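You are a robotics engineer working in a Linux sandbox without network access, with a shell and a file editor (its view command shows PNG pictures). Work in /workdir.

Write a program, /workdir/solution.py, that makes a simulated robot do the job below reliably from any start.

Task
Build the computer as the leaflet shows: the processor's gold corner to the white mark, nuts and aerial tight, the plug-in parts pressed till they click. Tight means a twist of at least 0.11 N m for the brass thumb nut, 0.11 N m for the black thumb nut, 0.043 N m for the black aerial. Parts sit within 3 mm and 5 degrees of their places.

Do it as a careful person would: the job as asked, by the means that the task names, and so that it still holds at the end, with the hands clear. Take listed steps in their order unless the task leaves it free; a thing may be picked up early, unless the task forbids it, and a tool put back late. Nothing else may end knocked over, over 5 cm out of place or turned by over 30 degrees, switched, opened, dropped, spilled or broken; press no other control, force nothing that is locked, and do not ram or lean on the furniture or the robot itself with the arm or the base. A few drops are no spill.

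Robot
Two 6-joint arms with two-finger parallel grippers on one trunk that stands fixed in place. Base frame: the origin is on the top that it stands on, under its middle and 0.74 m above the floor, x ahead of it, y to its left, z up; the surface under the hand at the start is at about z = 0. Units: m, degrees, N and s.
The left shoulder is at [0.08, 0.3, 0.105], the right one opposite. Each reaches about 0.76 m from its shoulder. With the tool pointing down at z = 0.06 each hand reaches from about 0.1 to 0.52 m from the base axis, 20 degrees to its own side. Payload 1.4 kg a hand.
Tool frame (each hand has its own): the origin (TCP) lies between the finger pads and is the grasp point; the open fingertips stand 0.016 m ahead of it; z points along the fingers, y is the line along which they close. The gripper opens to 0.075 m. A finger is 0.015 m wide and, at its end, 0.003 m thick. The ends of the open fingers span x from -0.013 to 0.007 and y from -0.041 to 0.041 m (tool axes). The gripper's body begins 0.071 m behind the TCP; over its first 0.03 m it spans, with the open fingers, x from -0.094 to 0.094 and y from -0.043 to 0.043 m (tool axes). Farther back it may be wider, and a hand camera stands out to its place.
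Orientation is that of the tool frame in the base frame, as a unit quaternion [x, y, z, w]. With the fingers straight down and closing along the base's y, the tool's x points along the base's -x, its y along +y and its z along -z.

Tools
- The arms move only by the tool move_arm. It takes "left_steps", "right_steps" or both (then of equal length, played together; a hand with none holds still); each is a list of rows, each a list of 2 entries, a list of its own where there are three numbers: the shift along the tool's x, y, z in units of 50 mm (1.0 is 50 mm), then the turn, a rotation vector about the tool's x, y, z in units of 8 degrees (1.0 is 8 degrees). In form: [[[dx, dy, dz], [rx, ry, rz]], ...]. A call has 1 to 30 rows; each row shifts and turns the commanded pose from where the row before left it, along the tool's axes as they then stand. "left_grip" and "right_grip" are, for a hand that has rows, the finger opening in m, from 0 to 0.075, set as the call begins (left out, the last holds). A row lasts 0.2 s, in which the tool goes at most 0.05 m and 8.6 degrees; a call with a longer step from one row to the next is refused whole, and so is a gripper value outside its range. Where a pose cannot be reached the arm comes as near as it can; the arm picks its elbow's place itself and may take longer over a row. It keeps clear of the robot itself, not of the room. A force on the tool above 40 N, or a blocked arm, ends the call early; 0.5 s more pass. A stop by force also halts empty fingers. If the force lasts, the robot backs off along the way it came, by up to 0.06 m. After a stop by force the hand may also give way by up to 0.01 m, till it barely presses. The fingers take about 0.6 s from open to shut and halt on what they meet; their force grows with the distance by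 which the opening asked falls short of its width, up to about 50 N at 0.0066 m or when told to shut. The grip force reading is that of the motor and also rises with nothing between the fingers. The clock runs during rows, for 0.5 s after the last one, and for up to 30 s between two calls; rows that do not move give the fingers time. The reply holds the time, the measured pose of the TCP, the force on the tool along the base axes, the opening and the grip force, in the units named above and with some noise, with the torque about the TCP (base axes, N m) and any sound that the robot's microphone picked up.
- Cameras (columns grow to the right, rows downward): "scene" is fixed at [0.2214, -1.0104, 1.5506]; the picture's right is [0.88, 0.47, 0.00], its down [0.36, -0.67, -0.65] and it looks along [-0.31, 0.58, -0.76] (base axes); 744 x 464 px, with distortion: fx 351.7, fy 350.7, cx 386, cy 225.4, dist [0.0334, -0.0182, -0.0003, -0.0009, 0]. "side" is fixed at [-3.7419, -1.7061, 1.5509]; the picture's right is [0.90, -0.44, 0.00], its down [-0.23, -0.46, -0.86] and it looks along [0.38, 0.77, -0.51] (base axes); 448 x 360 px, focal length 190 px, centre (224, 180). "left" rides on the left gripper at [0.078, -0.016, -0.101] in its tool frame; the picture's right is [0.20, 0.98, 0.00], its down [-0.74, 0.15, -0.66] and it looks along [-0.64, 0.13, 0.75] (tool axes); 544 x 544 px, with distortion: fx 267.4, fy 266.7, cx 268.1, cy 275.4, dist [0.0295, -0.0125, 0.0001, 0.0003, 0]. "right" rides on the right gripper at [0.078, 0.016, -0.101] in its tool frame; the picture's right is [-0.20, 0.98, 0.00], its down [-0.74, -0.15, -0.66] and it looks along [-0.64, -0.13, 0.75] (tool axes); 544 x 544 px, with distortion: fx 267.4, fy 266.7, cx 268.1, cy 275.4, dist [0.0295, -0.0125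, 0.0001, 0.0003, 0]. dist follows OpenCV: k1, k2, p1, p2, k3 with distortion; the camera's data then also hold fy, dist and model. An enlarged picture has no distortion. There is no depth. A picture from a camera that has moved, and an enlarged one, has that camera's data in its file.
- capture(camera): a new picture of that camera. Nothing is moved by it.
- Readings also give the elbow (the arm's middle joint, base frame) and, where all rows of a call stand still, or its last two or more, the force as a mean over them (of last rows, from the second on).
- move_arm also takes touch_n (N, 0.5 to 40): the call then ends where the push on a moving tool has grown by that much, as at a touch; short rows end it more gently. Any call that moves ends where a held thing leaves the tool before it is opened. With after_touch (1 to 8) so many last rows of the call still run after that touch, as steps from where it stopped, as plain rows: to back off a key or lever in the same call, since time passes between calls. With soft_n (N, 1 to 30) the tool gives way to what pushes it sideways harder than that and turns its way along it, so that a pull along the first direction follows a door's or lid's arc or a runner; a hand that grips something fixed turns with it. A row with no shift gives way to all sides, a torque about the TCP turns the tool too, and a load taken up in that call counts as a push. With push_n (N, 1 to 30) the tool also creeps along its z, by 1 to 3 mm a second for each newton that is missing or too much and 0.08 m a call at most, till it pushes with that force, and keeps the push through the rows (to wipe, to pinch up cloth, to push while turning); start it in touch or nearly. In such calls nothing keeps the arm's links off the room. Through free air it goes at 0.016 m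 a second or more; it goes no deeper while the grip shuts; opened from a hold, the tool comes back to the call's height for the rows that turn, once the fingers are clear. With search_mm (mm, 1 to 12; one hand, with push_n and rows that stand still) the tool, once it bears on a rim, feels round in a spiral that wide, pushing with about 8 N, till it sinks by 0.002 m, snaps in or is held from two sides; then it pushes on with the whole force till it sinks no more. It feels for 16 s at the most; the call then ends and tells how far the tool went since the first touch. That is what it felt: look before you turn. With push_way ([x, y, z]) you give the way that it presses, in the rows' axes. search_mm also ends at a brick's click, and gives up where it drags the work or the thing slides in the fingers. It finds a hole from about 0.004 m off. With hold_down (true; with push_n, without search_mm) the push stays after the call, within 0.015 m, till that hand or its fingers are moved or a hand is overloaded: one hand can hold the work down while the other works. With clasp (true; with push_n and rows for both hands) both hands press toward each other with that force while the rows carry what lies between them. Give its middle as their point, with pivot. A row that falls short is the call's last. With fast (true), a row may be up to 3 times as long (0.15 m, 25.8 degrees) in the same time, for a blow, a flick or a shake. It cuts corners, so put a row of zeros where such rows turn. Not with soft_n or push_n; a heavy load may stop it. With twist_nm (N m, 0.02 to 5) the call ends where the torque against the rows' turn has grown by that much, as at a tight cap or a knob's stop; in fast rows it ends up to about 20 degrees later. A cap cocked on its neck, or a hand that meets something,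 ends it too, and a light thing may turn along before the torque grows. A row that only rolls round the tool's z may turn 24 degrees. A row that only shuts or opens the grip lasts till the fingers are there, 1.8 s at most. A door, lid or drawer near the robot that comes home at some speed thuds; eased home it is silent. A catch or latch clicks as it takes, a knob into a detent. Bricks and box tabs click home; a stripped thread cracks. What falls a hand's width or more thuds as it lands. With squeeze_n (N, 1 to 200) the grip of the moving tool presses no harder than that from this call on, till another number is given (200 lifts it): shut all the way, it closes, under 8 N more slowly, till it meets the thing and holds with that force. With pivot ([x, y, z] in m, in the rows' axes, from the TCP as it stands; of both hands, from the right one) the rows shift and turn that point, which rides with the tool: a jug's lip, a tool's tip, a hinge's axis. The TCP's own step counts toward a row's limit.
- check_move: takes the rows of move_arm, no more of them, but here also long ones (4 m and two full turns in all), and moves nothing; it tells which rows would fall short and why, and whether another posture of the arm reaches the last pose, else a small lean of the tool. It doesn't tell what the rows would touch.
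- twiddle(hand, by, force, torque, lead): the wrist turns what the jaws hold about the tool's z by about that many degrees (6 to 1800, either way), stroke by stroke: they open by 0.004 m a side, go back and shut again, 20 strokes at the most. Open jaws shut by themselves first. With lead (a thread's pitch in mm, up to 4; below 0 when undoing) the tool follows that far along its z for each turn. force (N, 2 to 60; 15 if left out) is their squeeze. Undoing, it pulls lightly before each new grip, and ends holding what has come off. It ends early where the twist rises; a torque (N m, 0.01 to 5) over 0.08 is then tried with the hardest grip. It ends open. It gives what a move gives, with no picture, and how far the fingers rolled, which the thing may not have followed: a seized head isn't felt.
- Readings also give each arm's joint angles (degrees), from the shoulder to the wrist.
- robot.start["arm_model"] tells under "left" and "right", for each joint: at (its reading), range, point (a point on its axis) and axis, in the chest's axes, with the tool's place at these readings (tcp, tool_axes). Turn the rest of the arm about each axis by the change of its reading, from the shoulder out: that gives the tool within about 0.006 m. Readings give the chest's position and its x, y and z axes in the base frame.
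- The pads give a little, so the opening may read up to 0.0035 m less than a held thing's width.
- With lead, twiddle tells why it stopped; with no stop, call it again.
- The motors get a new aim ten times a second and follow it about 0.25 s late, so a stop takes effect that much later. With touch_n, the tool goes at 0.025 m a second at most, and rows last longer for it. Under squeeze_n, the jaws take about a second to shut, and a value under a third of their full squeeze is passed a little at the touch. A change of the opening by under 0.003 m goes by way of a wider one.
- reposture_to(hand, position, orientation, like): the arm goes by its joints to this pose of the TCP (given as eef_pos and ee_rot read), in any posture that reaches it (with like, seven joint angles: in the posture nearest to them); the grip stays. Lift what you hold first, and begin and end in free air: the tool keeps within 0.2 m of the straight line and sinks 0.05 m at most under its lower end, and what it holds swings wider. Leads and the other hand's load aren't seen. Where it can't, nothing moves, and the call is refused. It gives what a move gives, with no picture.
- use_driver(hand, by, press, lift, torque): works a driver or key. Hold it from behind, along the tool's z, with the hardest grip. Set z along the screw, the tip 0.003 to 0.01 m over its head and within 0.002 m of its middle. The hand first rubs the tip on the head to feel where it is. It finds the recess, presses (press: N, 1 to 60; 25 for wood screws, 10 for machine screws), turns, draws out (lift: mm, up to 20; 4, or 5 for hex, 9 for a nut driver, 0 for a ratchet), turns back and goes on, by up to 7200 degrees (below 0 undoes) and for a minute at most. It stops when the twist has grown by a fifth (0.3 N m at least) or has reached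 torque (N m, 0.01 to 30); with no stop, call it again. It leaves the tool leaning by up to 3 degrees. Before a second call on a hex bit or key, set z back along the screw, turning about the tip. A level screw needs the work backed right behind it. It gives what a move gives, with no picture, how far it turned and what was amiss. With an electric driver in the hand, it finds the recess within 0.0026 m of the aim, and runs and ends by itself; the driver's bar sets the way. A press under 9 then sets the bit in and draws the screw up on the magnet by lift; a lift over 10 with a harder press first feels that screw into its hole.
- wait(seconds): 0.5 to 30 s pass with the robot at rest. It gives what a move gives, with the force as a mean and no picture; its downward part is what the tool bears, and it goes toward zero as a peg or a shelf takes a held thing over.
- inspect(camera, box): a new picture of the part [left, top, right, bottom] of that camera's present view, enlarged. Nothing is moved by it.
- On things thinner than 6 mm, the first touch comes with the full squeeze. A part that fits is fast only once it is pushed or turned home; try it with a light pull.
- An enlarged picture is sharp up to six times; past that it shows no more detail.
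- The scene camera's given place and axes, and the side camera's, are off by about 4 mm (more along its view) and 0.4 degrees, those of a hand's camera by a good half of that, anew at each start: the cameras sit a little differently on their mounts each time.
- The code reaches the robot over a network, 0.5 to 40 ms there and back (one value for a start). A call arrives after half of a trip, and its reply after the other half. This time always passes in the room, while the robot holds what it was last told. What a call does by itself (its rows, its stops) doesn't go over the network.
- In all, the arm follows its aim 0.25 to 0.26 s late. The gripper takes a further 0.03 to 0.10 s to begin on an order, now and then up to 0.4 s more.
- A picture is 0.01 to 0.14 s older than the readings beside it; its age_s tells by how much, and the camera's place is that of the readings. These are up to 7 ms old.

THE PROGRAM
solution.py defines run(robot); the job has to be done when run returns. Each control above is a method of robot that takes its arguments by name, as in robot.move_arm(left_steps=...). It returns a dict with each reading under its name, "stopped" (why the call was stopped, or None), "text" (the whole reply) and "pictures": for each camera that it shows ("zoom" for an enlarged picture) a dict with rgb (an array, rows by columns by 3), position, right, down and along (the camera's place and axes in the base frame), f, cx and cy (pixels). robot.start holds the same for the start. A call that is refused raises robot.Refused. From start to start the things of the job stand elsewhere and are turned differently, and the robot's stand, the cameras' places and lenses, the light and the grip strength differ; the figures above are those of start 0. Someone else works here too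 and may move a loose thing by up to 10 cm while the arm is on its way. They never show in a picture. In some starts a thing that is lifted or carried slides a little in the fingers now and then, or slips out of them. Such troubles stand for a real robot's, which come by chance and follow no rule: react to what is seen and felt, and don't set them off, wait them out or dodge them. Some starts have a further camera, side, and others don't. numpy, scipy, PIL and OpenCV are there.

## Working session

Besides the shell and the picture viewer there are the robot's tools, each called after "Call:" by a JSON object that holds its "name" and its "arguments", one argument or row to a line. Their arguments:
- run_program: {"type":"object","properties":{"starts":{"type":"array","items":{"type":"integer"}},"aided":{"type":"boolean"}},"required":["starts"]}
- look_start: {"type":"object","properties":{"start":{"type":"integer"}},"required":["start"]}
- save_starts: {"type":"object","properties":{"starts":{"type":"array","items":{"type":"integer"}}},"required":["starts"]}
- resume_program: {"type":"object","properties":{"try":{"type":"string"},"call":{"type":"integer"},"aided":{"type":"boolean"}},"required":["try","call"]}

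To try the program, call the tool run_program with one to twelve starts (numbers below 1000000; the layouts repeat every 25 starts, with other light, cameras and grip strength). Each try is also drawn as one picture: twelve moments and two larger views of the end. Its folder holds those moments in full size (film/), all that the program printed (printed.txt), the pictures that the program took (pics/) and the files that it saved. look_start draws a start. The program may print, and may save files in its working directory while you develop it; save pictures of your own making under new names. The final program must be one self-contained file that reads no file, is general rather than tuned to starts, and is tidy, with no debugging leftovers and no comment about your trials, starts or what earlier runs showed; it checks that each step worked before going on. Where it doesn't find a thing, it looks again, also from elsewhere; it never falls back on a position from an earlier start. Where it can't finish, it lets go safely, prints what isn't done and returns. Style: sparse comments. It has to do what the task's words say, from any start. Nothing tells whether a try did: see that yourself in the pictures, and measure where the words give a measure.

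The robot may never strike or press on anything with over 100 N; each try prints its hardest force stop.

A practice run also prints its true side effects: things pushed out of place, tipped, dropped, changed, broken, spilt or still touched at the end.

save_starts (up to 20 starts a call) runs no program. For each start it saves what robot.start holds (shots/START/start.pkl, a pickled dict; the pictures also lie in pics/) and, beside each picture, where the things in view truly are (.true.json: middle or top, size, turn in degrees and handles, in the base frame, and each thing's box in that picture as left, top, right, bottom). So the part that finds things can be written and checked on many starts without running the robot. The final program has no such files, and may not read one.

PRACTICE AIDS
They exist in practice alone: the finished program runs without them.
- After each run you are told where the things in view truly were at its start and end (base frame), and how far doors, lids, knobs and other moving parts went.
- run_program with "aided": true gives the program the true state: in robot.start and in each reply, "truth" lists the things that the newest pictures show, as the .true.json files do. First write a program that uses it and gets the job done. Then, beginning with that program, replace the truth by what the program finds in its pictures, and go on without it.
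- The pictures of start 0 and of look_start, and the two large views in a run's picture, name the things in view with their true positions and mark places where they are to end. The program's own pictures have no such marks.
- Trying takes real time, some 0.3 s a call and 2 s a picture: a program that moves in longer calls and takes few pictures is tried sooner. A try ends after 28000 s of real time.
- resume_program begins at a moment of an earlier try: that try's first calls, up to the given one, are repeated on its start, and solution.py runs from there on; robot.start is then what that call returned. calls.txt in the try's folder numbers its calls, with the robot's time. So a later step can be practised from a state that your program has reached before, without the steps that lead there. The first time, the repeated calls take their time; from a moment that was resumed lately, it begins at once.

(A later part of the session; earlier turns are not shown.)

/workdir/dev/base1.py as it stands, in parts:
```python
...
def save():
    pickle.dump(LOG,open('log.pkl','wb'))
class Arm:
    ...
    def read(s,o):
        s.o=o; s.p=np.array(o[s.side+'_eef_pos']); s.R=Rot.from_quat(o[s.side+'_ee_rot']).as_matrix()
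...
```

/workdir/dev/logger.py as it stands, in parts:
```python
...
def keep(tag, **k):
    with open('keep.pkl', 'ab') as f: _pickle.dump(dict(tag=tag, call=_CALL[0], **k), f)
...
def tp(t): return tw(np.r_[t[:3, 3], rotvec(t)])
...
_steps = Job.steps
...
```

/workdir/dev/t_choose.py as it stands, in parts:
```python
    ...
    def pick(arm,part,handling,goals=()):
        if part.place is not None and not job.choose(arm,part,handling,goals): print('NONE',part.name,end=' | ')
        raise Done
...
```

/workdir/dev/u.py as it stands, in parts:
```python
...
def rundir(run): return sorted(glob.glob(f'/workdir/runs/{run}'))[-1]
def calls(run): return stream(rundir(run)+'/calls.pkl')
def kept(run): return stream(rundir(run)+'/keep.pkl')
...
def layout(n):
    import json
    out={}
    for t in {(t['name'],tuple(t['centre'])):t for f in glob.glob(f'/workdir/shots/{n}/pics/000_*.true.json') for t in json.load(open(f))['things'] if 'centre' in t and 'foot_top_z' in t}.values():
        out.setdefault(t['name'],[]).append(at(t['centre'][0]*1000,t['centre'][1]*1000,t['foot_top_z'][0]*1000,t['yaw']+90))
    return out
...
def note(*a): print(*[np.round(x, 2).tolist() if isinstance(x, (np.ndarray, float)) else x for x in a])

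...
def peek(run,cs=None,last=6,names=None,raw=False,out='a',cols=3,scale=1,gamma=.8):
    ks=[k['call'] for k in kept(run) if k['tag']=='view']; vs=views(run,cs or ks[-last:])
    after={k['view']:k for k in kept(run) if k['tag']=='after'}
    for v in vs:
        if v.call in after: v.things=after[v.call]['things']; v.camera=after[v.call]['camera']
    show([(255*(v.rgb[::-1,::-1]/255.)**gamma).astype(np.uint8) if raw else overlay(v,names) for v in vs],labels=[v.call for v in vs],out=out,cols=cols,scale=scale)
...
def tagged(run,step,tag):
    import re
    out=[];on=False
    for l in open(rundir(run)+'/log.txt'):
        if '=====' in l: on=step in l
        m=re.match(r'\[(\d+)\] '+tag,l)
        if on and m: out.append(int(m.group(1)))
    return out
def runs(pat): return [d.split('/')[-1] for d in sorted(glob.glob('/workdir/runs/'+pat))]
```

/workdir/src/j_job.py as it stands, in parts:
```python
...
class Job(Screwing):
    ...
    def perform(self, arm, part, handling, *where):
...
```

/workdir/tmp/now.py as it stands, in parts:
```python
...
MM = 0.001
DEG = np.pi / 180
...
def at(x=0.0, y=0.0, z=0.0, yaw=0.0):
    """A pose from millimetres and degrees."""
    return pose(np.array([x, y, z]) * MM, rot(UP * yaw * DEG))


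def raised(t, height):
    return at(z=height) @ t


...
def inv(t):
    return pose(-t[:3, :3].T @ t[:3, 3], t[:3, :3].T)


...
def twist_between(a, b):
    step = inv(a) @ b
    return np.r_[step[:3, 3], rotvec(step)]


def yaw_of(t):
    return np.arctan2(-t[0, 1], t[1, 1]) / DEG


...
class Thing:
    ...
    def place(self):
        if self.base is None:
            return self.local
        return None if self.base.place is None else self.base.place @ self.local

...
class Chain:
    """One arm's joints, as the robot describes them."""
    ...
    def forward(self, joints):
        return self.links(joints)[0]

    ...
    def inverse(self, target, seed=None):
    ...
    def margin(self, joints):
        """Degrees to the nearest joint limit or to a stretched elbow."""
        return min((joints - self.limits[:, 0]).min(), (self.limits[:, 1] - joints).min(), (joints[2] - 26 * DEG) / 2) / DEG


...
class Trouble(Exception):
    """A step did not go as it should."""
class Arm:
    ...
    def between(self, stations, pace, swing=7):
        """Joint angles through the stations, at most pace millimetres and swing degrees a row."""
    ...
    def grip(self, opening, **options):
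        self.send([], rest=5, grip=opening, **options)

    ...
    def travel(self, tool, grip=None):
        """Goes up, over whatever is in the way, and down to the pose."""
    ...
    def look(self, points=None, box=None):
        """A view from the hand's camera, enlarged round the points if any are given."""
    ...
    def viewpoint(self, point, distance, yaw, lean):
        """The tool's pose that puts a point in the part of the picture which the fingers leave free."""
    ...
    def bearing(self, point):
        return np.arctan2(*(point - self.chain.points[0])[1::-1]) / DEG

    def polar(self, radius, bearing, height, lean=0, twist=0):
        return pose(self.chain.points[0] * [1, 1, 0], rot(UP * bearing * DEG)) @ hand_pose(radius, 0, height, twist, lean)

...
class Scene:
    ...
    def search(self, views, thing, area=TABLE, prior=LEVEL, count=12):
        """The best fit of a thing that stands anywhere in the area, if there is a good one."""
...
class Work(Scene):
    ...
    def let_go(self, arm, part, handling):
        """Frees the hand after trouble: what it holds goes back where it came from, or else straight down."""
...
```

View /workdir/tmp/a.png

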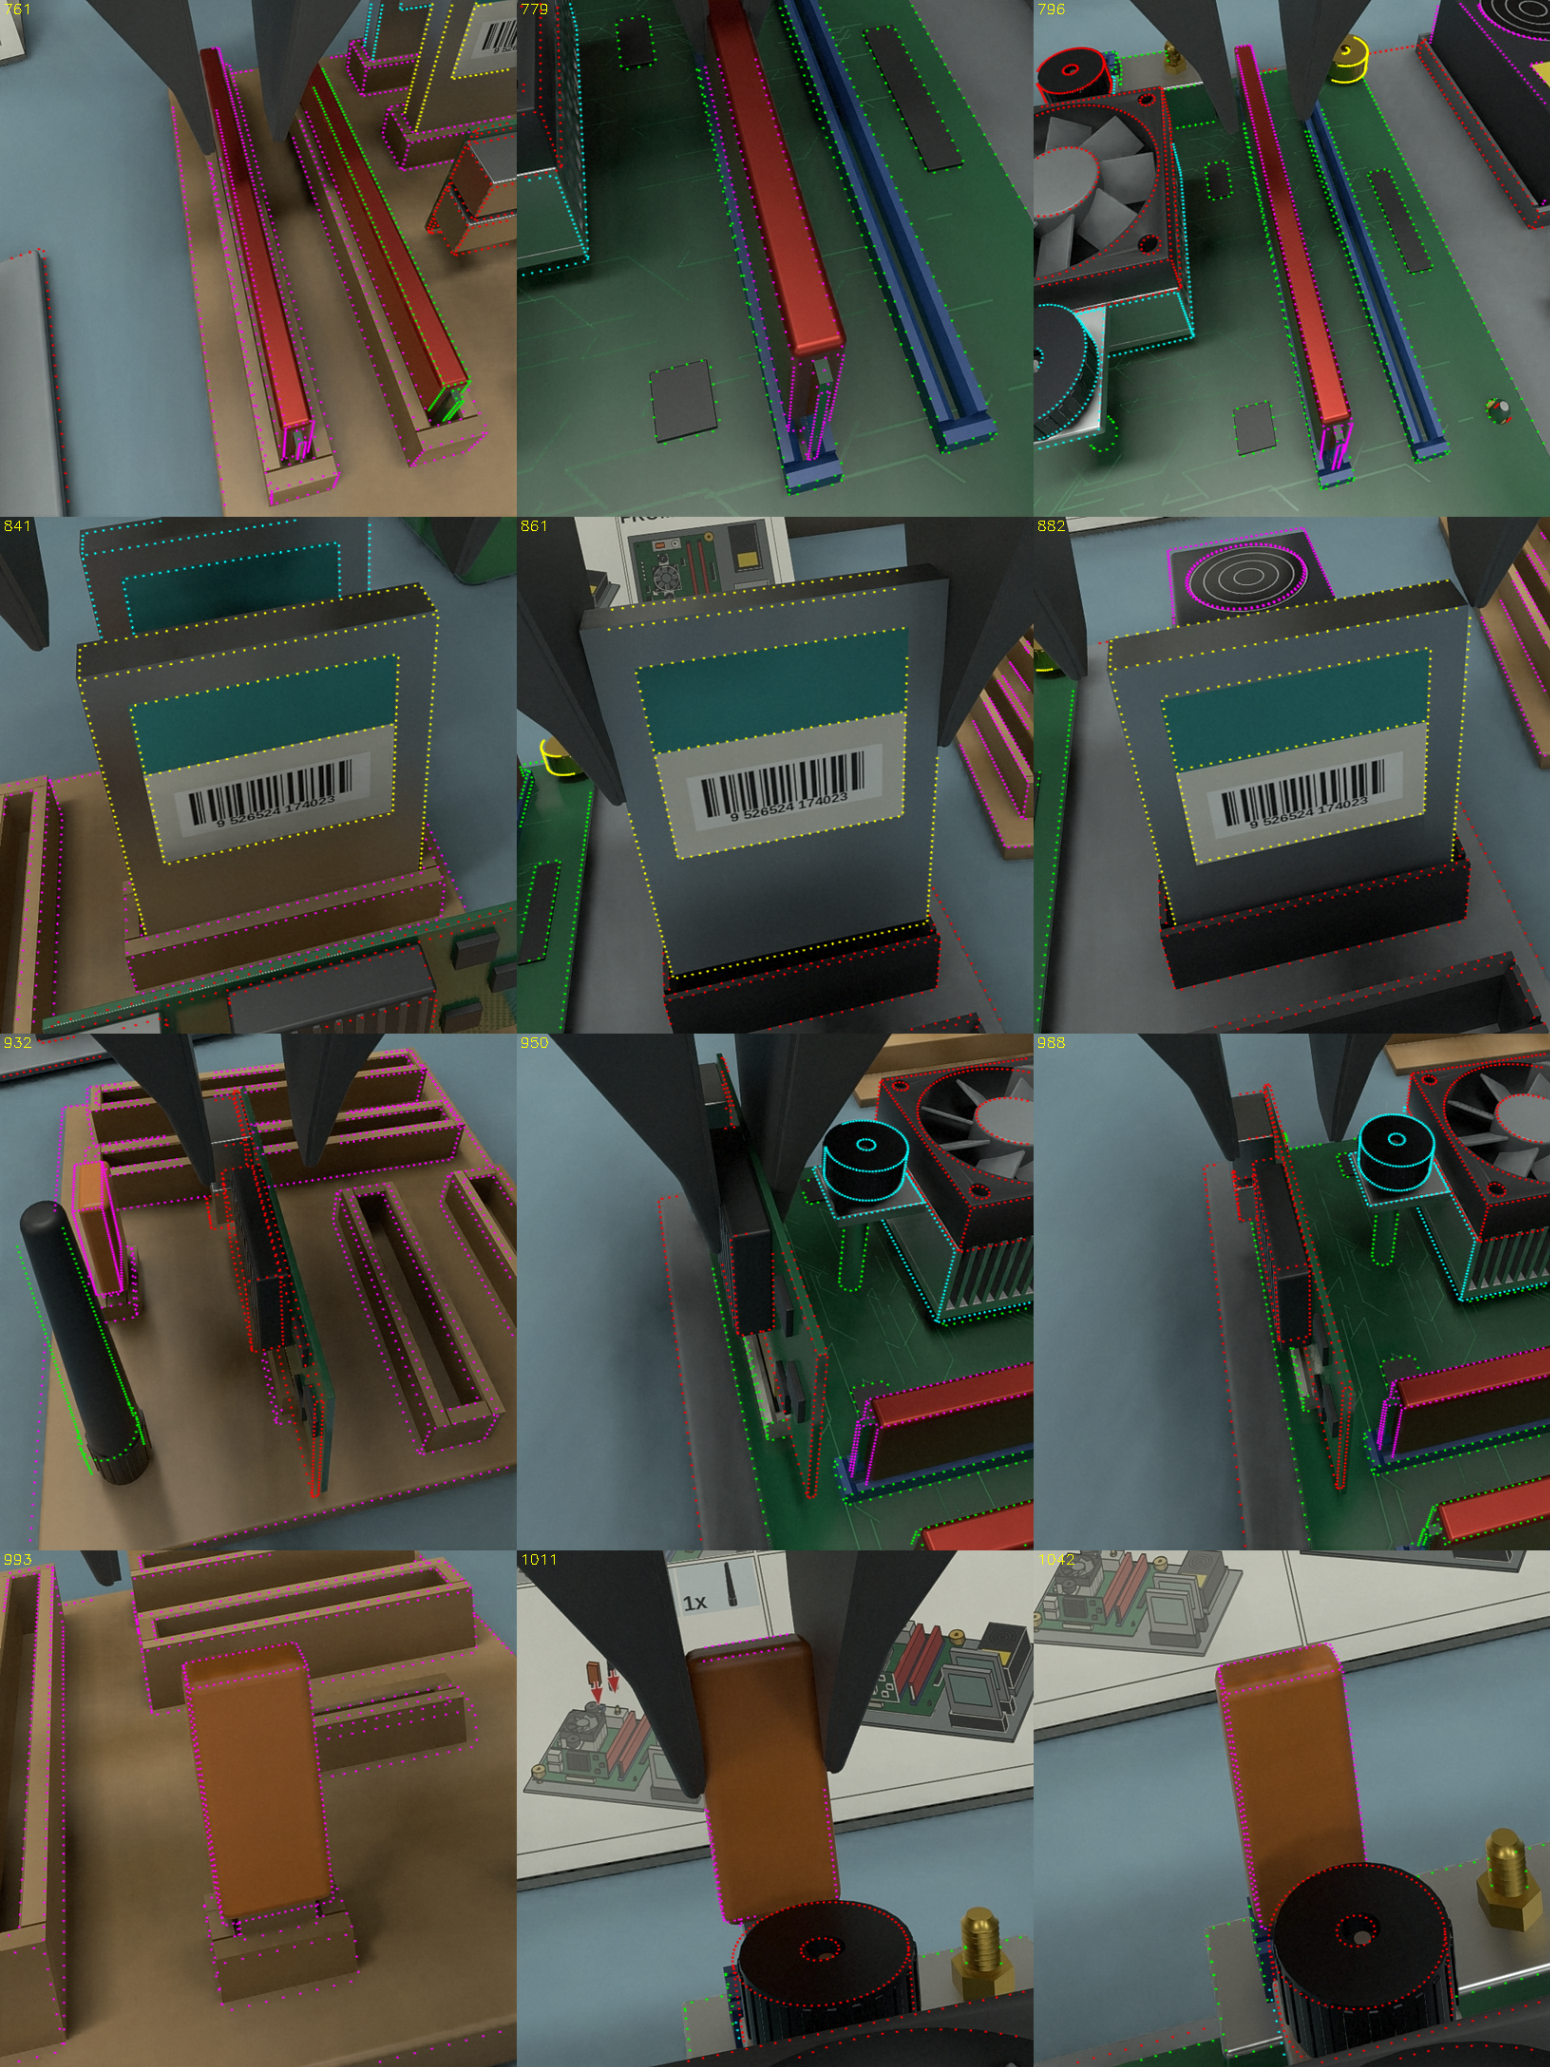

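```bash
cd /workdir && f(){ sed -n "/===== $2/,/$3/p" runs/022_start$1/log.txt | sed -n '/held/,$p' | cut -c1-125 | awk -v N=$4 '/ press/{n++; if(n%N) next} / settle/{s=$0; next} {if(s)print s; s=""; print}' | head -$5; echo; }; f 40 "near black" stroke 7 26; f 40 "second memory" check 4 30; f 42 "second memory" check 12 14; f 31 "network" check 7 26
```

```text
[974] held 0.73 (-0.24 0.26 -0.02 0.01 -0.01 -0.02) 0.75 (-0.96 0.04 1.16 0.14 -0.69 -0.02)
[976]   settle 18.7 (-0.04 -1.49 -4.51) (-0.88 0.4 -0.05) (0.1 -1.2 -1.5)
[978] base 0.7 0.7 (-0.02 -0.05 0.36 -0.12 0.1 0.05)
[978] held 0.73 (0 -0.01 0 0 0 -0.01) 0.73 (-0.66 -0.21 1.08 0.15 -0.59 0)
[978] TRUE  (308 80 83) yaw -38.0 tilt 1 (76 91) 
[986]   settle 8.7 (-0.14 -0.3 3.14) (-0.16 0.24 -0.03) (-0.4 -3 -1.5)
[993]   press 2.5 (0.87 -0.57 11.52) (-1.35 0.99 0.01) (-1.6 -4 0.2)
[1000]   press 2.5 (-0.6 -2.11 11.58) (-1.34 1.17 -0.53) (0.5 1.7 1.6)
[1007]   press 2.5 (-1.1 0.67 10.37) (-1.25 0.59 0.54) (-1.6 -1.2 4.9)
[1010]   settle 7.02 (0.81 -0.03 3.5) (-1.23 0.42 0.09) (-1.8 -2.6 3.2)
[1011] MISSED (0, 0)
[1014]   settle 18.7 (-0.32 -0.58 -3.3) (-0.74 0.11 -0.09) (2.2 3.9 1.4)
[1016] base 0.71 0.7 (-0.05 0.28 0.12 0.05 0 -0.11)
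[1016] held 0.75 (-0.01 -0.02 0.01 -0.01 0.01 0.01) 0.75 (-0.64 -0.21 1.06 0.08 -0.5 0.01)
[1016] TRUE  (307 81 85) yaw -38.0 tilt 1 (77 93) 
[1022]   settle 12.2 (-0.1 -0.23 2.51) (-0.23 0.25 -0.07) (-0.1 0 0.1)
[1026]   press 2.5 (-2.24 -1.37 11.38) (-1.43 1.34 -0.19) (-3.8 -3.7 -0.3)
[1033]   press 2.5 (-1.72 -2.09 10.17) (-1.52 1.92 0.3) (-3.5 -3.1 5.9)
[1040]   press 2.5 (0.71 -0.99 10.37) (-1.29 2.01 -0.41) (1.7 3.1 7.1)
[1046]   settle 7.0 (0.78 -0.65 3.14) (-0.92 1.74 0.2) (-7.2 -10.2 0.9)
[1047] MISSED (0, 0)
[1050]   settle 18.7 (-1.11 -0.72 -5.74) (-0.67 0.8 -0.14) (1.8 2.9 -0.2)
[1052] base 0.7 0.69 (-0.08 -0.02 0.09 -0.01 -0.1 0.18)
[1052] held 0.74 (0 -0.02 0.01 0 0.01 0) 0.73 (-0.66 -0.2 1.09 0.07 -0.42 0)
[1052] TRUE  (307 80 82) yaw -39.0 tilt 1 (75 90) 
[1056]   settle 14.2 (0.05 1.37 3.77) (0.4 0.17 0.14) (3.2 4.9 2)

[1353] held 0.56 (-0.52 -0.22 -0.38 0.01 -0.04 0.15) 0.56 (-0.72 -0.41 3.23 0.3 -0.14 -0.15)
[1355]   settle 12 (-0.07 -1.65 -2.06) (-0.76 0.51 0.15) (0.2 -0.6 -1)
[1357] base 0.62 0.62 (-0.38 -0.44 -0.51 0.11 0.04 0.06)
[1357] held 0.55 (0.02 -0.03 0.02 -0.01 0.01 0.03) 0.6 (-1.14 -0.95 6.08 0.34 -0.81 -0.36)
[1357] TRUE  (354 -3 49) yaw -90.0 tilt 1 (31 66) 
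[1364]   settle 4.0 (0.54 0.78 2.65) (-0.41 0.17 -0.08) (2.8 3.8 2)
[1368]   press 2.5 (-1.97 -1.8 2.68) (-1.46 1.27 0.23) (-2.5 -1.6 -0.2)
[1370]   settle -1.0 (0.75 0.66 4.14) (-1.57 1.25 0.11) (1.5 -0.1 2.3)
[1373]   press 7 (-1.06 0.65 1.07) (-1.43 1.83 -0.02) (-2.2 -2 4.4)
[1377]   press 19 (-4.54 0.28 -3.5) (-1.57 2.65 0.16) (2.2 2.6 20.3)
[1378] MISSED (0, 0)
[1381]   settle 12 (-0.33 0.57 -0.16) (-0.51 0.63 -0.11) (2.3 1.8 0.8)
[1383] base 0.52 0.52 (0.64 0.28 0.28 -0.04 -0.07 0.03)
[1383] held 0.51 (-0.12 0.1 0 0.12 -0.02 0.13) 0.56 (-0.54 -0.14 3.3 0.3 -2.94 -0.55)
[1383] TRUE  (352 0 50) yaw -90.0 tilt 2 (30 69) 
[1393]   settle -1.0 (0.37 0.31 2.84) (-0.37 0.48 0.03) (0.5 0.9 2.6)
[1394]   press 4 (-1.02 0.29 0.87) (-0.62 0.84 0.11) (0.3 0.1 2.9)
[1398]   press 13 (-4.28 -0.18 -2.72) (-0.38 1.53 0.1) (0.5 0.2 12.3)
[1401] MISSED (0, 0)
[1404]   settle 12 (1.21 -0.15 1.47) (-0.13 0.27 -0.05) (1.7 3.7 2.5)
[1406] base 0.55 0.54 (0.81 1.27 -0.41 -0.06 0.02 -0.1)
[1406] held 0.5 (0.06 -0.02 0.05 0.01 -0.03 0.12) 0.61 (-0.89 -0.81 6.28 -0.24 -2.6 -0.51)
[1406] TRUE  (353 0 52) yaw -90.0 tilt 2 (32 72) 
[1413]   settle 4.0 (0.83 0.62 2.95) (-0.45 0.21 0.04) (-0.9 -1.4 -0.5)
[1414]   press 2.5 (-0.71 0.88 1.84) (-0.56 0.65 0.01) (-2.3 -2.6 -1.1)
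[1415]   settle -1.0 (1.02 0.32 1.8) (-0.22 0.06 0.07) (1.1 0.3 0.3)
[1419]   press 10 (-0.92 -1.42 -3.23) (-1.09 0.07 0.33) (-0.5 1 9.5)
[1421] >> move_arm 1846.8 None heard: snap
[1427] base 0.71 0.71 (-0.24 -0.84 0.37 -0.03 0.03 -0.01)
[1427] check memory stick 0.72 (1.1 0 0.4 0.08 -0.02 0.05)

[987] held 0.58 (0.3 -0.33 0.14 -0.1 0.01 -0.22) 0.6 (0.78 -0.65 3.59 0.1 -0.16 -0.18)
[989]   settle 12 (-0.9 -1.38 -1.84) (-0.6 0.8 0.06) (-1.5 -1 -1.3)
[991] base 0.67 0.67 (0.12 0.03 -0.42 -0.05 -0.09 0.03)
[991] held 0.39 (0.11 -0.07 0.04 0.01 0.02 0.07) 0.61 (-0.84 -0.79 4.78 1.04 -1.98 -0.45)
[991] SLID
[991] TRUE  (354 -2 47) yaw -90.0 tilt 1 (29 65) 
[997]   settle 5.5 (0.99 1.42 2.02) (0.92 -0.48 0.01) (3.8 4.1 1.3)
[1009]   press 10.5 (-2.32 -1.08 5.35) (1.3 -0.14 -0.18) (-1.5 0 7.2)
[1020] MISSED (0, 0)
[1023]   settle 12 (0.01 0.27 1.34) (-0.5 0.31 0.15) (-0.4 0.3 0.4)
[1025] base 0.63 0.63 (0.38 0.57 0.19 -0.01 0.02 0.02)
[1025] held 0.52 (-0.15 -0.09 -0.06 0.17 -0.03 -0.15) 0.54 (-0.28 -0.14 0.36 0.23 -0.13 -0.2)
[1025] TRUE  (357 -1 46) yaw -90.0 tilt 2 (26 65) 
[1031]   settle 5.5 (1.1 0.98 2.01) (0.94 -0.91 -0.22) (0.3 1.6 -0.4)

[954] held 0.6 (0.07 0.21 0.05 0.18 0.02 -0.34) 0.63 (0.44 0.3 -0.48 0.33 0.42 -0.17)
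[956]   settle 15.15 (0.16 -0.78 -2.05) (-0.6 0.45 -0.22) (0.6 0.5 -1.1)
[958] base 0.61 0.61 (0.39 -0.39 -0.43 0 -0.04 -0.01)
[958] held 0.59 (0.06 0 0.05 0.03 0.02 -0.02) 0.63 (0.73 0.14 -1.82 0.3 0.04 0.34)
[958] TRUE  (269 62 64) yaw -90.0 tilt 1 (32 95) 
[965]   settle 7.15 (0.2 0.45 2.23) (-0.13 0.22 -0.09) (3.7 3.9 2.5)
[972]   press 2.5 (1.01 -0.12 8.97) (-0.05 0.28 0.08) (1 2.1 2.5)
[979]   press 7 (-0.85 -1.57 8.12) (0.19 0.21 -0.79) (-0.5 -0.8 5.7)
[986]   press 7 (0.45 1.66 8.3) (0.35 -0.1 0.42) (1.7 4.8 8.6)
[988] MISSED (0, 0)
[991]   settle 15.15 (-1.97 -0.13 -2.04) (-0.21 0.43 0.26) (5.4 6.8 2.1)
[993] base 0.6 0.6 (0.2 -0.19 0.15 0.02 0.13 -0.04)
[993] held 0.56 (-0.05 0.01 -0.05 -0.1 -0.02 0.02) 0.6 (0.68 0.16 -1.95 0.12 0.04 0.39)
[993] TRUE  (266 63 63) yaw -90.0 tilt 0 (32 94) 
[1001]   settle 5.15 (0.16 0.17 3.68) (-0.2 0.17 -0.04) (3.2 3.8 5.5)
[1006]   press 2.5 (-0.44 -1.06 8.54) (-0.2 0.17 -0.04) (-2 -3 0.7)
[1013]   press 10.5 (-0.04 0.19 7.57) (0.04 0.08 -0.05) (-0.2 -0.8 9.5)
[1020]   press 7 (2.15 1.48 7.78) (0.29 0.18 0.34) (-3.6 -5.9 5.4)
[1025]   settle 2.82 (-0.08 0.7 5.35) (1.09 -0.34 0) (-1 -0.9 0.3)
[1028]   press 7 (0.05 0.2 7.35) (1 -0.26 0) (-0.6 1.9 7.6)
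[1033] MISSED (0, 0)
[1036]   settle 15.15 (-0.09 -0.96 -0.97) (-0.21 0.47 0.15) (-1.2 -3.5 -0.6)
[1038] base 0.56 0.56 (-0.27 0.76 -0.25 -0.03 -0.09 -0.05)
[1038] held 0.62 (-0.03 0 -0.02 -0.04 -0.01 -0.03) 0.63 (0.72 0.16 -1.87 0.13 0.14 0.34)
[1038] TRUE  (267 63 65) yaw -90.0 tilt 0 (34 96) 
[1046]   settle 5.15 (0.74 0.97 3.67) (0.44 0.06 0.05) (1 2.5 2.6)
```

```bash
cd /workdir && sed -n "/===== brass nut B/,/RETRY/p" runs/022_start26/log.txt | sed -n '/held/,$p' | cut -c1-125 | grep -v settle | tail -22;  sed -n "/===== brass nut B/,/check/p" runs/022_start44/log.txt | sed -n '/held/,$p' | cut -c1-125 | grep -E 'stroke' | head -14; ./py <<'E'
for r in ('020_start38','020_start6','020_start33','022_start11','022_start34'):
    C=calls(r); k=[c[0] for c in C if 'left the tool' in str(c[3].get('stopped'))][0]; side='left' if 'left_steps' in C[k][2] else 'right'
    print(r,[(c[3]['t'],round(c[3][side+'_eef_pos'][2]*1000),round(c[3][side+'_opening']*1000,1),len(c[2][side+'_steps']),str(c[3]['stopped'])[11:17],'thud' in c[3]['text']) for c in C[k-4:k+1] if c[1]=='move_arm'])
E
```

```text
[240]   stroke 120.28 (-1.65 0.33 -1.9) 19.0 (-10.3 -8.4 1) -0.1
[241]   stroke -119.9 (0.05 -0.07 0.18) 30.3 (1.7 2.1 -0.8) -0.01
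[242]   stroke 120.04 (-1.93 -1.31 -0.8) 20.1 (1.4 0.4 5.2) -0.07
[243]   stroke -120.04 (0.34 0.33 0.91) 29.9 (8.3 6 1.4) -0.02
[244]   stroke 120.05 (-3.46 -2.16 -1.8) 19.0 (-3.9 -2.6 3.6) -0.09
[245]   stroke -119.82 (-0.67 -0.52 -0.59) 30.3 (-9.5 -5.4 -3.1) 0.06
[246]   stroke 119.81 (-2.63 -1.73 -0.54) 20.1 (2.3 1.5 5.3) -0.05
[247]   stroke -120.16 (-0.24 0.82 0.47) 29.9 (-3.7 -3.7 -1.8) 0.08
[248]   stroke 119.93 (-2.97 -2.06 -2.14) 19.0 (-3.4 -2.1 2.4) -0.03
[249]   stroke -119.94 (0.46 -1.02 -0.19) 30.3 (1.2 0.8 -0.2) 0.0
[250]   stroke 120.15 (-2.88 -2.33 0.01) 20.1 (0.4 0.6 4.7) -0.04
[251]   stroke -120.03 (1.07 0.62 0.66) 30.3 (3.5 1.3 0.4) 0.02
[252]   stroke 120.02 (-3.6 -2.54 -1.59) 19.0 (-1.2 0 3.8) -0.02
[253]   stroke -120.02 (-0.04 -0.59 0.69) 30.3 (3.7 2.3 0.9) -0.0
[254]   stroke 120.04 (-2.27 -2.16 -0.63) 20.1 (-2.6 -1.6 3.5) -0.03
[255]   stroke -120.27 (-0.67 0.39 0.08) 29.9 (1.5 1.4 0.3) 0.03
[256]   stroke 120.37 (-2.57 -2.05 -2.24) 19.0 (-4.5 -2.6 2.2) -0.06
[257]   stroke -120.03 (-0.12 -0.91 -0.38) 30.3 (3.1 2.1 0.7) 0.06
[258]   stroke 119.8 (-2.75 -2.01 -0.21) 20.1 (2.3 3 5.4) -0.04
[259] >> move_arm 437.8 stopped in row 1 (right hand): the force on the tool passed its limit at 40 N (the readings are from 
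[260] >> reposture_to 438.6 None stops so far: 1, the hardest at 40 N
[260] RETRY the right arm was stopped
[227]   stroke 79.43 (-0.3 0.19 0.5) 18.9 (-9 -7.6 -2.8) -0.06
[228]   stroke -118.86 (1.22 -0.31 -1.53) 29.9 (2.4 2 -0.3) 0.01
[229]   stroke 119.21 (-0.16 -0.95 1.31) 20.2 (1.3 1 0.7) -0.01
[230]   stroke -119.68 (-1.8 0.23 -1.19) 30.3 (-8.3 -7.5 -3.3) 0.04
[231]   stroke 119.7 (1.06 1.32 2.67) 19.0 (-7.2 -6 -1) -0.09
[232]   stroke -119.58 (1.44 0.32 -0.7) 29.9 (3.2 2.1 0.1) 0.03
[233]   stroke 119.68 (0.03 -1.32 2.68) 20.1 (-8.7 -5.5 -0.3) -0.01
[234]   stroke -119.81 (-0.7 -0.49 -0.02) 30.1 (0.2 1 -0.9) 0.03
[235]   stroke 119.84 (-0.01 -0.33 1.45) 20.1 (-3.3 -2.7 0.6) 0.01
[236]   stroke -120.08 (0.63 0.53 0.67) 30.1 (9.3 8.4 2.8) 0.03
[237]   stroke 120.06 (-0.07 -0.34 0.61) 18.9 (-2.1 -1.1 0.3) -0.04
[238]   stroke -119.68 (-0.39 -0.89 -0.13) 29.9 (-0.6 0.3 -1.5) -0.01
[239]   stroke 119.44 (-0.79 -0.2 1.94) 20.1 (5.4 4.5 2) -0.03
[240]   stroke -119.57 (0.44 0.53 0.43) 30.1 (2.4 1.8 -0.1) -0.03
020_start38 [(125.4, 45, 23.7, 5, '', False), (126.9, 53, 23.7, 5, '', False), (128.5, 64, 23.7, 5, '', False), (130.9, 121, 0.0, 17, 'row 9 ', False)]
020_start6 [(784.0, 42, 54.8, 5, '', False), (785.1, 46, 54.8, 3, '', False), (786.7, 63, 54.8, 5, '', False), (791.5, 125, 0.0, 27, 'row 22', False)]
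020_start33 [(367.7, 43, 54.9, 5, '', False), (369.2, 47, 54.9, 5, '', False), (370.8, 63, 54.9, 5, '', False), (372.8, 125, 0.0, 28, 'row 7 ', False)]
022_start11 [(127.5, 47, 23.8, 5, '', False), (129.0, 51, 23.8, 5, '', False), (130.6, 66, 23.8, 5, '', False), (132.7, 125, 0.0, 17, 'row 8 ', False)]
022_start34 [(811.3, 76, 18.7, 3, '', False), (812.5, 75, 18.7, 3, '', False), (814.5, 76, 19.3, 7, '', False), (817.1, 83, 30.4, 9, '', False), (820.1, 80, 5.5, 9, 'row 9 ', False)]
```

```bash
cd /workdir && grep found runs/022_start0/log.txt | tail -4; ./py <<'E'
import collections
for r,a,b in (('022_start0',113,160),('022_start11',215,260)):
    C=calls(r); s=C[0][3]; ch=Chain(s['arm_model']['right'],np.array(s['chest position']))
    print(r,(ch.limits/DEG).round().tolist(),(ch.points/MM).round().tolist())
    cnt=collections.Counter((len(c[2]['right_steps']),c[3]['text'][:420]) for c in C[a:b] if c[1]=='check_move' and 'right_steps' in c[2])
    for k,v in list(cnt.items())[::6]: print(v,k)
E
cat dev/x_self.py; cut -c1-200 runs/021*/log.txt | head -50
```

```text
[72] found brass nut 0.97 (148.41 -246.9 0.98 0.02 -0.05 0)
[72] found brass nut 0.97 (114.01 -366.02 -0.97 -0.07 0.03 0)
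[72] found black nut 0.84 (191.76 -344.1 -0.58 -0.01 0 0)
[72] found black nut 0.8 (268.04 -381.34 -0.9 -0.04 -0.01 0)
022_start0 [[-148.0, 173.0], [-88.0, 118.0], [2.0, 175.0], [-88.0, 88.0], [2.0, 178.0], [-118.0, 118.0]] [[60.0, -300.0, 64.0], [80.0, -300.0, 105.0], [199.0, -299.0, 341.0], [450.0, -298.0, 357.0], [487.0, -298.0, 281.0], [446.0, -298.0, 248.0]]
2 (18, "right hand would fall short: row 15, 16, 17, 18 (row 15: the arm would meet the robot's body; short by 0.01 m and 0.0 degrees; no clear posture reaches the last pose from here)")
1 (18, "right hand would fall short: row 16, 17, 18 (row 16: the arm would meet the robot's body; short by 0.019 m and 0.0 degrees; no clear posture reaches the last pose from here; it does with the tool turned by [-28.0, -7.0, -6.0] degrees about the base axes)")
1 (18, "right hand would fall short: row 15, 16, 17, 18 (row 15: the arm would meet the robot's body; short by 0.012 m and 0.0 degrees; no clear posture reaches the last pose from here)")
1 (18, "right hand would fall short: row 15, 16, 17, 18 (row 15: the arm would meet the robot's body; short by 0.009 m and 0.0 degrees; no clear posture reaches the last pose from here)")
1 (18, "right hand would fall short: row 16, 17, 18 (row 16: the arm would meet the robot's body; short by 0.02 m and 0.0 degrees; no clear posture reaches the last pose from here; it does with the tool turned by [-20.0, 21.0, 7.0] degrees about the base axes)")
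1 (18, "right hand would fall short: row 17, 18 (row 17: the arm would meet the robot's body; short by 0.023 m and 0.0 degrees; no clear posture reaches the last pose from here; it does with the tool turned by [0.0, 11.0, -10.0] degrees about the base axes)")
1 (18, "right hand would fall short: row 16, 17, 18 (row 16: the arm would meet the robot's body; short by 0.013 m and 0.0 degrees; no clear posture reaches the last pose from here; it does with the tool turned by [-4.0, 15.0, 0.0] degrees about the base axes)")
022_start11 [[-148.0, 173.0], [-88.0, 118.0], [2.0, 175.0], [-88.0, 88.0], [2.0, 178.0], [-118.0, 118.0]] [[60.0, -300.0, 64.0], [80.0, -300.0, 105.0], [197.0, -299.0, 342.0], [449.0, -298.0, 360.0], [486.0, -297.0, 285.0], [445.0, -297.0, 251.0]]
1 (18, "right hand would fall short: row 16, 17, 18 (row 16: the arm would meet the robot's body; short by 0.018 m and 0.0 degrees; no clear posture reaches the last pose from here)")
2 (18, "right hand would fall short: row 17, 18 (row 17: the arm would meet the robot's body; short by 0.034 m and 0.0 degrees; no clear posture reaches the last pose from here)")
1 (19, "right hand would fall short: row 18, 19 (row 18: the arm would meet the robot's body; short by 0.04 m and 0.0 degrees; no clear posture reaches the last pose from here)")
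1 (18, "right hand would fall short: row 17, 18 (row 17: the arm would meet the robot's body; short by 0.033 m and 0.0 degrees; no clear posture reaches the last pose from here)")
1 (17, "right hand would fall short: row 16, 17 (row 16: the arm would meet the robot's body; short by 0.033 m and 0.0 degrees; no clear posture reaches the last pose from here)")
1 (18, "right hand would fall short: row 17, 18 (row 17: the arm would meet the robot's body; short by 0.007 m and 0.0 degrees; no clear posture reaches the last pose from here; it does with the tool turned by [-26.0, 15.0, 1.0] degrees about the base axes)")
1 (19, "right hand would fall short: row 18, 19 (row 18: the arm would meet the robot's body; short by 0.021 m and 0.0 degrees; no clear posture reaches the last pose from here; it does with the tool turned by [-7.0, 29.0, 0.0] degrees about the base axes)")


def x_self(job):
    arm = job.right; R = job.right.robot._r
    rng = np.random.default_rng(int(abs(R.start['pictures']['scene']['position'][0]) * 1e4))
    for n in range(330):
        bearing, z, lean, twist = rng.uniform(-65, 80), rng.choice([14, rng.uniform(10, 80), rng.uniform(10, 220)]), rng.uniform(-50, 40), rng.uniform(-115, 115)
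        rs = [r for r in range(260, 49, -3) if arm.chain.inverse(arm.polar(r, bearing, z, lean, twist)) is not None and arm.chain.margin(arm.chain.inverse(arm.polar(r, bearing, z, lean, twist))) > 0.5]
        if len(rs) < 5: continue
        out = []
        for part in (rs[::-4][::-1], None):
            if part is None:
                import re
                m = re.search(r'row (\d+):', out[0][1])
                if not m: break
                first = out[0][0][int(m.group(1)) - 1]; part = [first + 30] + list(range(first + 12, first - 1, -2))
            poses = [arm.chain.forward(arm.command)] + [arm.polar(r, bearing, z, lean, twist) for r in part]
            steps = [twist_between(a, b) for a, b in zip(poses, poses[1:])]
            rows = [[(step[:3] / 0.05).round(6).tolist(), (step[3:] / DEG / 8).round(6).tolist()] for step in steps]
            out.append((part, R.check_move(right_steps=rows)['text']))
        keep('self', bearing=bearing, z=z, lean=lean, twist=twist, out=out)
    raise SystemError
[0] Traceback (most recent call last):
  File "solution.py", line 1648, in run
    try: _run(p)
         ~~~~^^^
  File "solution.py", line 1574, in run
    steps = job.steps()
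  File "solution.py", line 1636, in _steps2
    if n.startswith('x_'): globals()[n](job)
                           ~~~~~~~~~~~~^^^^^
  File "solution.py", line 1672, in x_self
    raise SystemError
SystemError

[0] ===== end 0
[0] Traceback (most recent call last):
  File "solution.py", line 1648, in run
    try: _run(p)
         ~~~~^^^
  File "solution.py", line 1574, in run
    steps = job.steps()
  File "solution.py", line 1636, in _steps2
    if n.startswith('x_'): globals()[n](job)
                           ~~~~~~~~~~~~^^^^^
  File "solution.py", line 1672, in x_self
    raise SystemError
SystemError

[0] ===== end 0
[0] Traceback (most recent call last):
  File "solution.py", line 1648, in run
    try: _run(p)
         ~~~~^^^
  File "solution.py", line 1574, in run
    steps = job.steps()
  File "solution.py", line 1636, in _steps2
    if n.startswith('x_'): globals()[n](job)
                           ~~~~~~~~~~~~^^^^^
  File "solution.py", line 1672, in x_self
    raise SystemError
SystemError

[0] ===== end 0
```

```bash
cd /workdir && ./py <<'E'
import re
D=[]
for r in runs('021*'):
    for k in kept(r):
        if k['tag']!='self': continue
        part,text=k['out'][-1]; m=re.search(r'row (\d+): ([^;]*)',text)
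        if m: D.append((k['bearing'],k['z'],k['lean'],k['twist'],part[int(m.group(1))-1]+2,1 if 'meet' in m.group(2) else 2))
        else: D.append((k['bearing'],k['z'],k['lean'],k['twist'],part[-1],0))
D=np.array(D); np.save('/workdir/tmp/self.npy',D); print(len(D))
L=D[(D[:,1]<22)]
for l0 in range(-50,30,8):
    print(l0,end=': ')
    for t0 in range(-120,120,20):
        s=L[(L[:,2]>=l0)&(L[:,2]<l0+8)&(L[:,3]>=t0)&(L[:,3]<t0+20)]
        print(f"{np.median(s[:,4]):4.0f}{'*' if np.mean(s[:,5]==1)<.5 else ' '}" if len(s) else '  -  ',end='')
    print()
print(L[np.argsort(L[:,4])[:14]].round())
rs=[]
for n in range(25):
    Y=layout(n)
    rs.append((n,sorted(round(np.hypot(p[0,3]-.06,p[1,3]+.3)*1000) for k in Y if 'nut' in k for p in Y[k])))
print(rs)
for r in runs('02[02]_*'):
    print(r[9:],sorted(round(np.hypot(float(m[0])-60,float(m[1])+300)) for m in re.findall(r'found \w+ nut \S+ \((\S+) (\S+)',open(rundir(r)+'/log.txt').read())),end='; ')
E
```

```text
879
-50:  172  110   69   94   71   -    79   76   86   96  142  225 
-42:  168  136   91   98   88   90   91   95  112  100  103  174 
-34:  130  136  101  120   79  100  104  109  128  100  114  118 
-26:  132  134  102   82   70  104  120  286  120  112  146* 140 
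-18:  130  134  116   78   94  114  136  136  134  118  140  130 
-10:  144  153  140  119  107  134  150  148  114  138  124  136 
-2:  138  128  120   -   112  162   -   147  129  154  152   -  
6:  142  148  144  121  122  168  184  168  141  132   -   151 
14:  147  141  134  137  136  179  197  175  130  132  130  137 
22:  154  138  132   -   130  190  202  179  148  132  154   -  
[[ 26.  14. -47. -24.  56.   1.]
 [ 47.  14. -44. -60.  62.   0.]
 [ 27.  14. -21. -49.  64.   1.]
 [ 36.  16. -19. -40.  64.   1.]
 [  6.  14. -47.   2.  66.   1.]
 [ 23.  14. -50.  14.  66.   1.]
 [ 51.  16. -21. -46.  66.   1.]
 [ 52.  14. -49. -29.  66.   1.]
 [ 17.  14. -48. -66.  68.   1.]
 [ 28.  14. -49. -69.  70.   1.]
 [ 17.  14. -21. -33.  70.   1.]
 [  9.  14. -40. -65.  72.   1.]
 [  2.  14. -47.  21.  72.   1.]
 [ 41.  14. -17. -34.  72.   1.]]
[(0, [87, 140, 224]), (1, [257]), (2, [310, 340]), (3, [266]), (4, [237, 358]), (5, [273]), (6, []), (7, [240]), (8, [317]), (9, [320]), (10, [233]), (11, []), (12, [230]), (13, [348]), (14, [226]), (15, []), (16, []), (17, [225]), (18, [312]), (19, []), (20, []), (21, [243]), (22, []), (23, [240, 244]), (24, [256])]
0 [86, 103, 139, 224]; 11 [73, 142, 150, 205]; 2 [86, 220, 308, 342]; 26 [156, 165, 227, 258]; 29 [120, 127, 237, 359]; 3 [84, 129, 191, 268]; 33 [80, 141, 205, 320]; 34 [84, 181, 186, 320]; 37 [91, 117, 193, 231]; 38 [225, 227, 229, 348]; 6 [91, 190, 201, 201]; 7 [90, 119, 140, 239]; 0 [85, 103, 139, 223]; 11 [73, 150, 202, 205]; 2 [86, 220, 310, 343]; 26 [156, 164, 226, 258]; 31 [91, 190, 200, 201]; 34 [84, 181, 184, 318]; 38 [225, 227, 229, 348]; 40 [93, 150, 199, 216]; 42 [119, 150, 177, 225]; 44 [120, 166, 169, 188]; 46 [149, 166, 179, 243]; 48 [141, 163, 239, 245]; 
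```

```bash
cd /workdir && cat > dev/x_drop.py <<'E'


def _seed(job): return int(abs(job.left.robot.start['pictures']['scene']['position'][0]) * 1e4)
def x_probe(job, bearing):
    import re
    arm = job.right; R = job.right.robot._r
    arm.travel(arm.polar(220, bearing, 120), grip=30)
    for lean in (-44, -36, -28, -20, -10, 0, 20, 45):
        for twist in range(-120, 121, 20):
            ok = lambda q: q is not None and arm.chain.margin(q) > 0.5
            rs = [r for r in range(200, 49, -6) if ok(arm.chain.inverse(arm.polar(r, bearing, 14.5, lean, twist)))]
            if len(rs) < 3: continue
            poses = [arm.chain.forward(arm.command)] + [arm.polar(r, bearing, 14.5, lean, twist) for r in rs]
            rows = [[(step[:3] / 0.05).round(6).tolist(), (step[3:] / DEG / 8).round(6).tolist()] for step in [twist_between(a, b) for a, b in zip(poses, poses[1:])]]
            keep('self', bearing=bearing, lean=lean, twist=twist, out=[(rs, R.check_move(right_steps=rows)['text'])])
def drop_on_way(job, arm, part, fraction):
    send = arm.send
    def cut(stations, **k):
        del arm.send
        path = arm.between([arm.command, *stations], 30)
        arm.send(path[:max(2, int(len(path) * fraction))], rest=0)
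        note('DROP', part.name, tp(part.place)); keep('drop', name=part.name, place=part.place)
        part.base = part.local = None
        arm.grip(arm.opening / MM + 8, squeeze_n=200)
        raise Trouble(f"the {part.name} slipped out of the fingers")
    arm.send = cut
def x_drop(job):
    rng = np.random.default_rng(_seed(job))
    x_probe(job, int(rng.integers(-12, 9)) * 5)
    steps = {s[0]: s[1:6] for s in _steps(job)}
    job.perform(*steps['main board'])
    group = [('first memory stick', 'first disk', 'aerial'), ('network card', 'boot stick', 'first memory stick'), ('second disk', 'network card', 'aerial'), ('first disk', 'boot stick', 'aerial', 'second memory stick')][_seed(job) % 4]
    for name in (*group, 'brass nut B', 'far black nut', *rng.choice(['processor', 'heat sink', 'fan'], 2, replace=False)):
        arm, part, handling, base, seats = steps[name]
        note('=====', name, _TIME[0])
        try:
            goal = job.pick(arm, part, dataclasses.replace(handling, leans=handling.leans[1:2]) if handling.turns else handling, [] if handling.turns else [base.place @ s for s in seats])
        except Trouble as t:
            note('SKIP', str(t)); job.let_go(arm, part, handling); continue
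        if handling.turns:
            part.local = part.local @ at(yaw=yaw_of(inv(part.local))); goal = base.place @ seats[0] @ at(yaw=60)
        drop_on_way(job, arm, part, rng.uniform(0.1, 0.75))
        with contextlib.suppress(Trouble):
            arm.travel(raised(goal @ inv(part.local), handling.rise + 16))
        point = arm.place[:3, 3] * [1, 1, 0]
        for twist, lean in ((0, 0), (0, 25), (70, 5), (-70, 5)):
            with contextlib.suppress(Trouble):
                arm.travel(arm.viewpoint(point, 250, arm.bearing(point) + twist, lean), grip=75)
                arm.look(); note('dropview')
    raise SystemError
E
python dev/build.py --x dev/x_drop.py x_drop
./py <<'E'
r='022_start44'
cs=[tagged(r,'brass nut A','held')[0],tagged(r,'far black','held')[0],tagged(r,'first memory','held')[0],tagged(r,'aerial','held')[0],tagged(r,'network card','held')[0],tagged(r,'processor','held')[0]]
peek(r,cs,cols=3,raw=True,gamma=.65)
E
```

```text
(no output)
```

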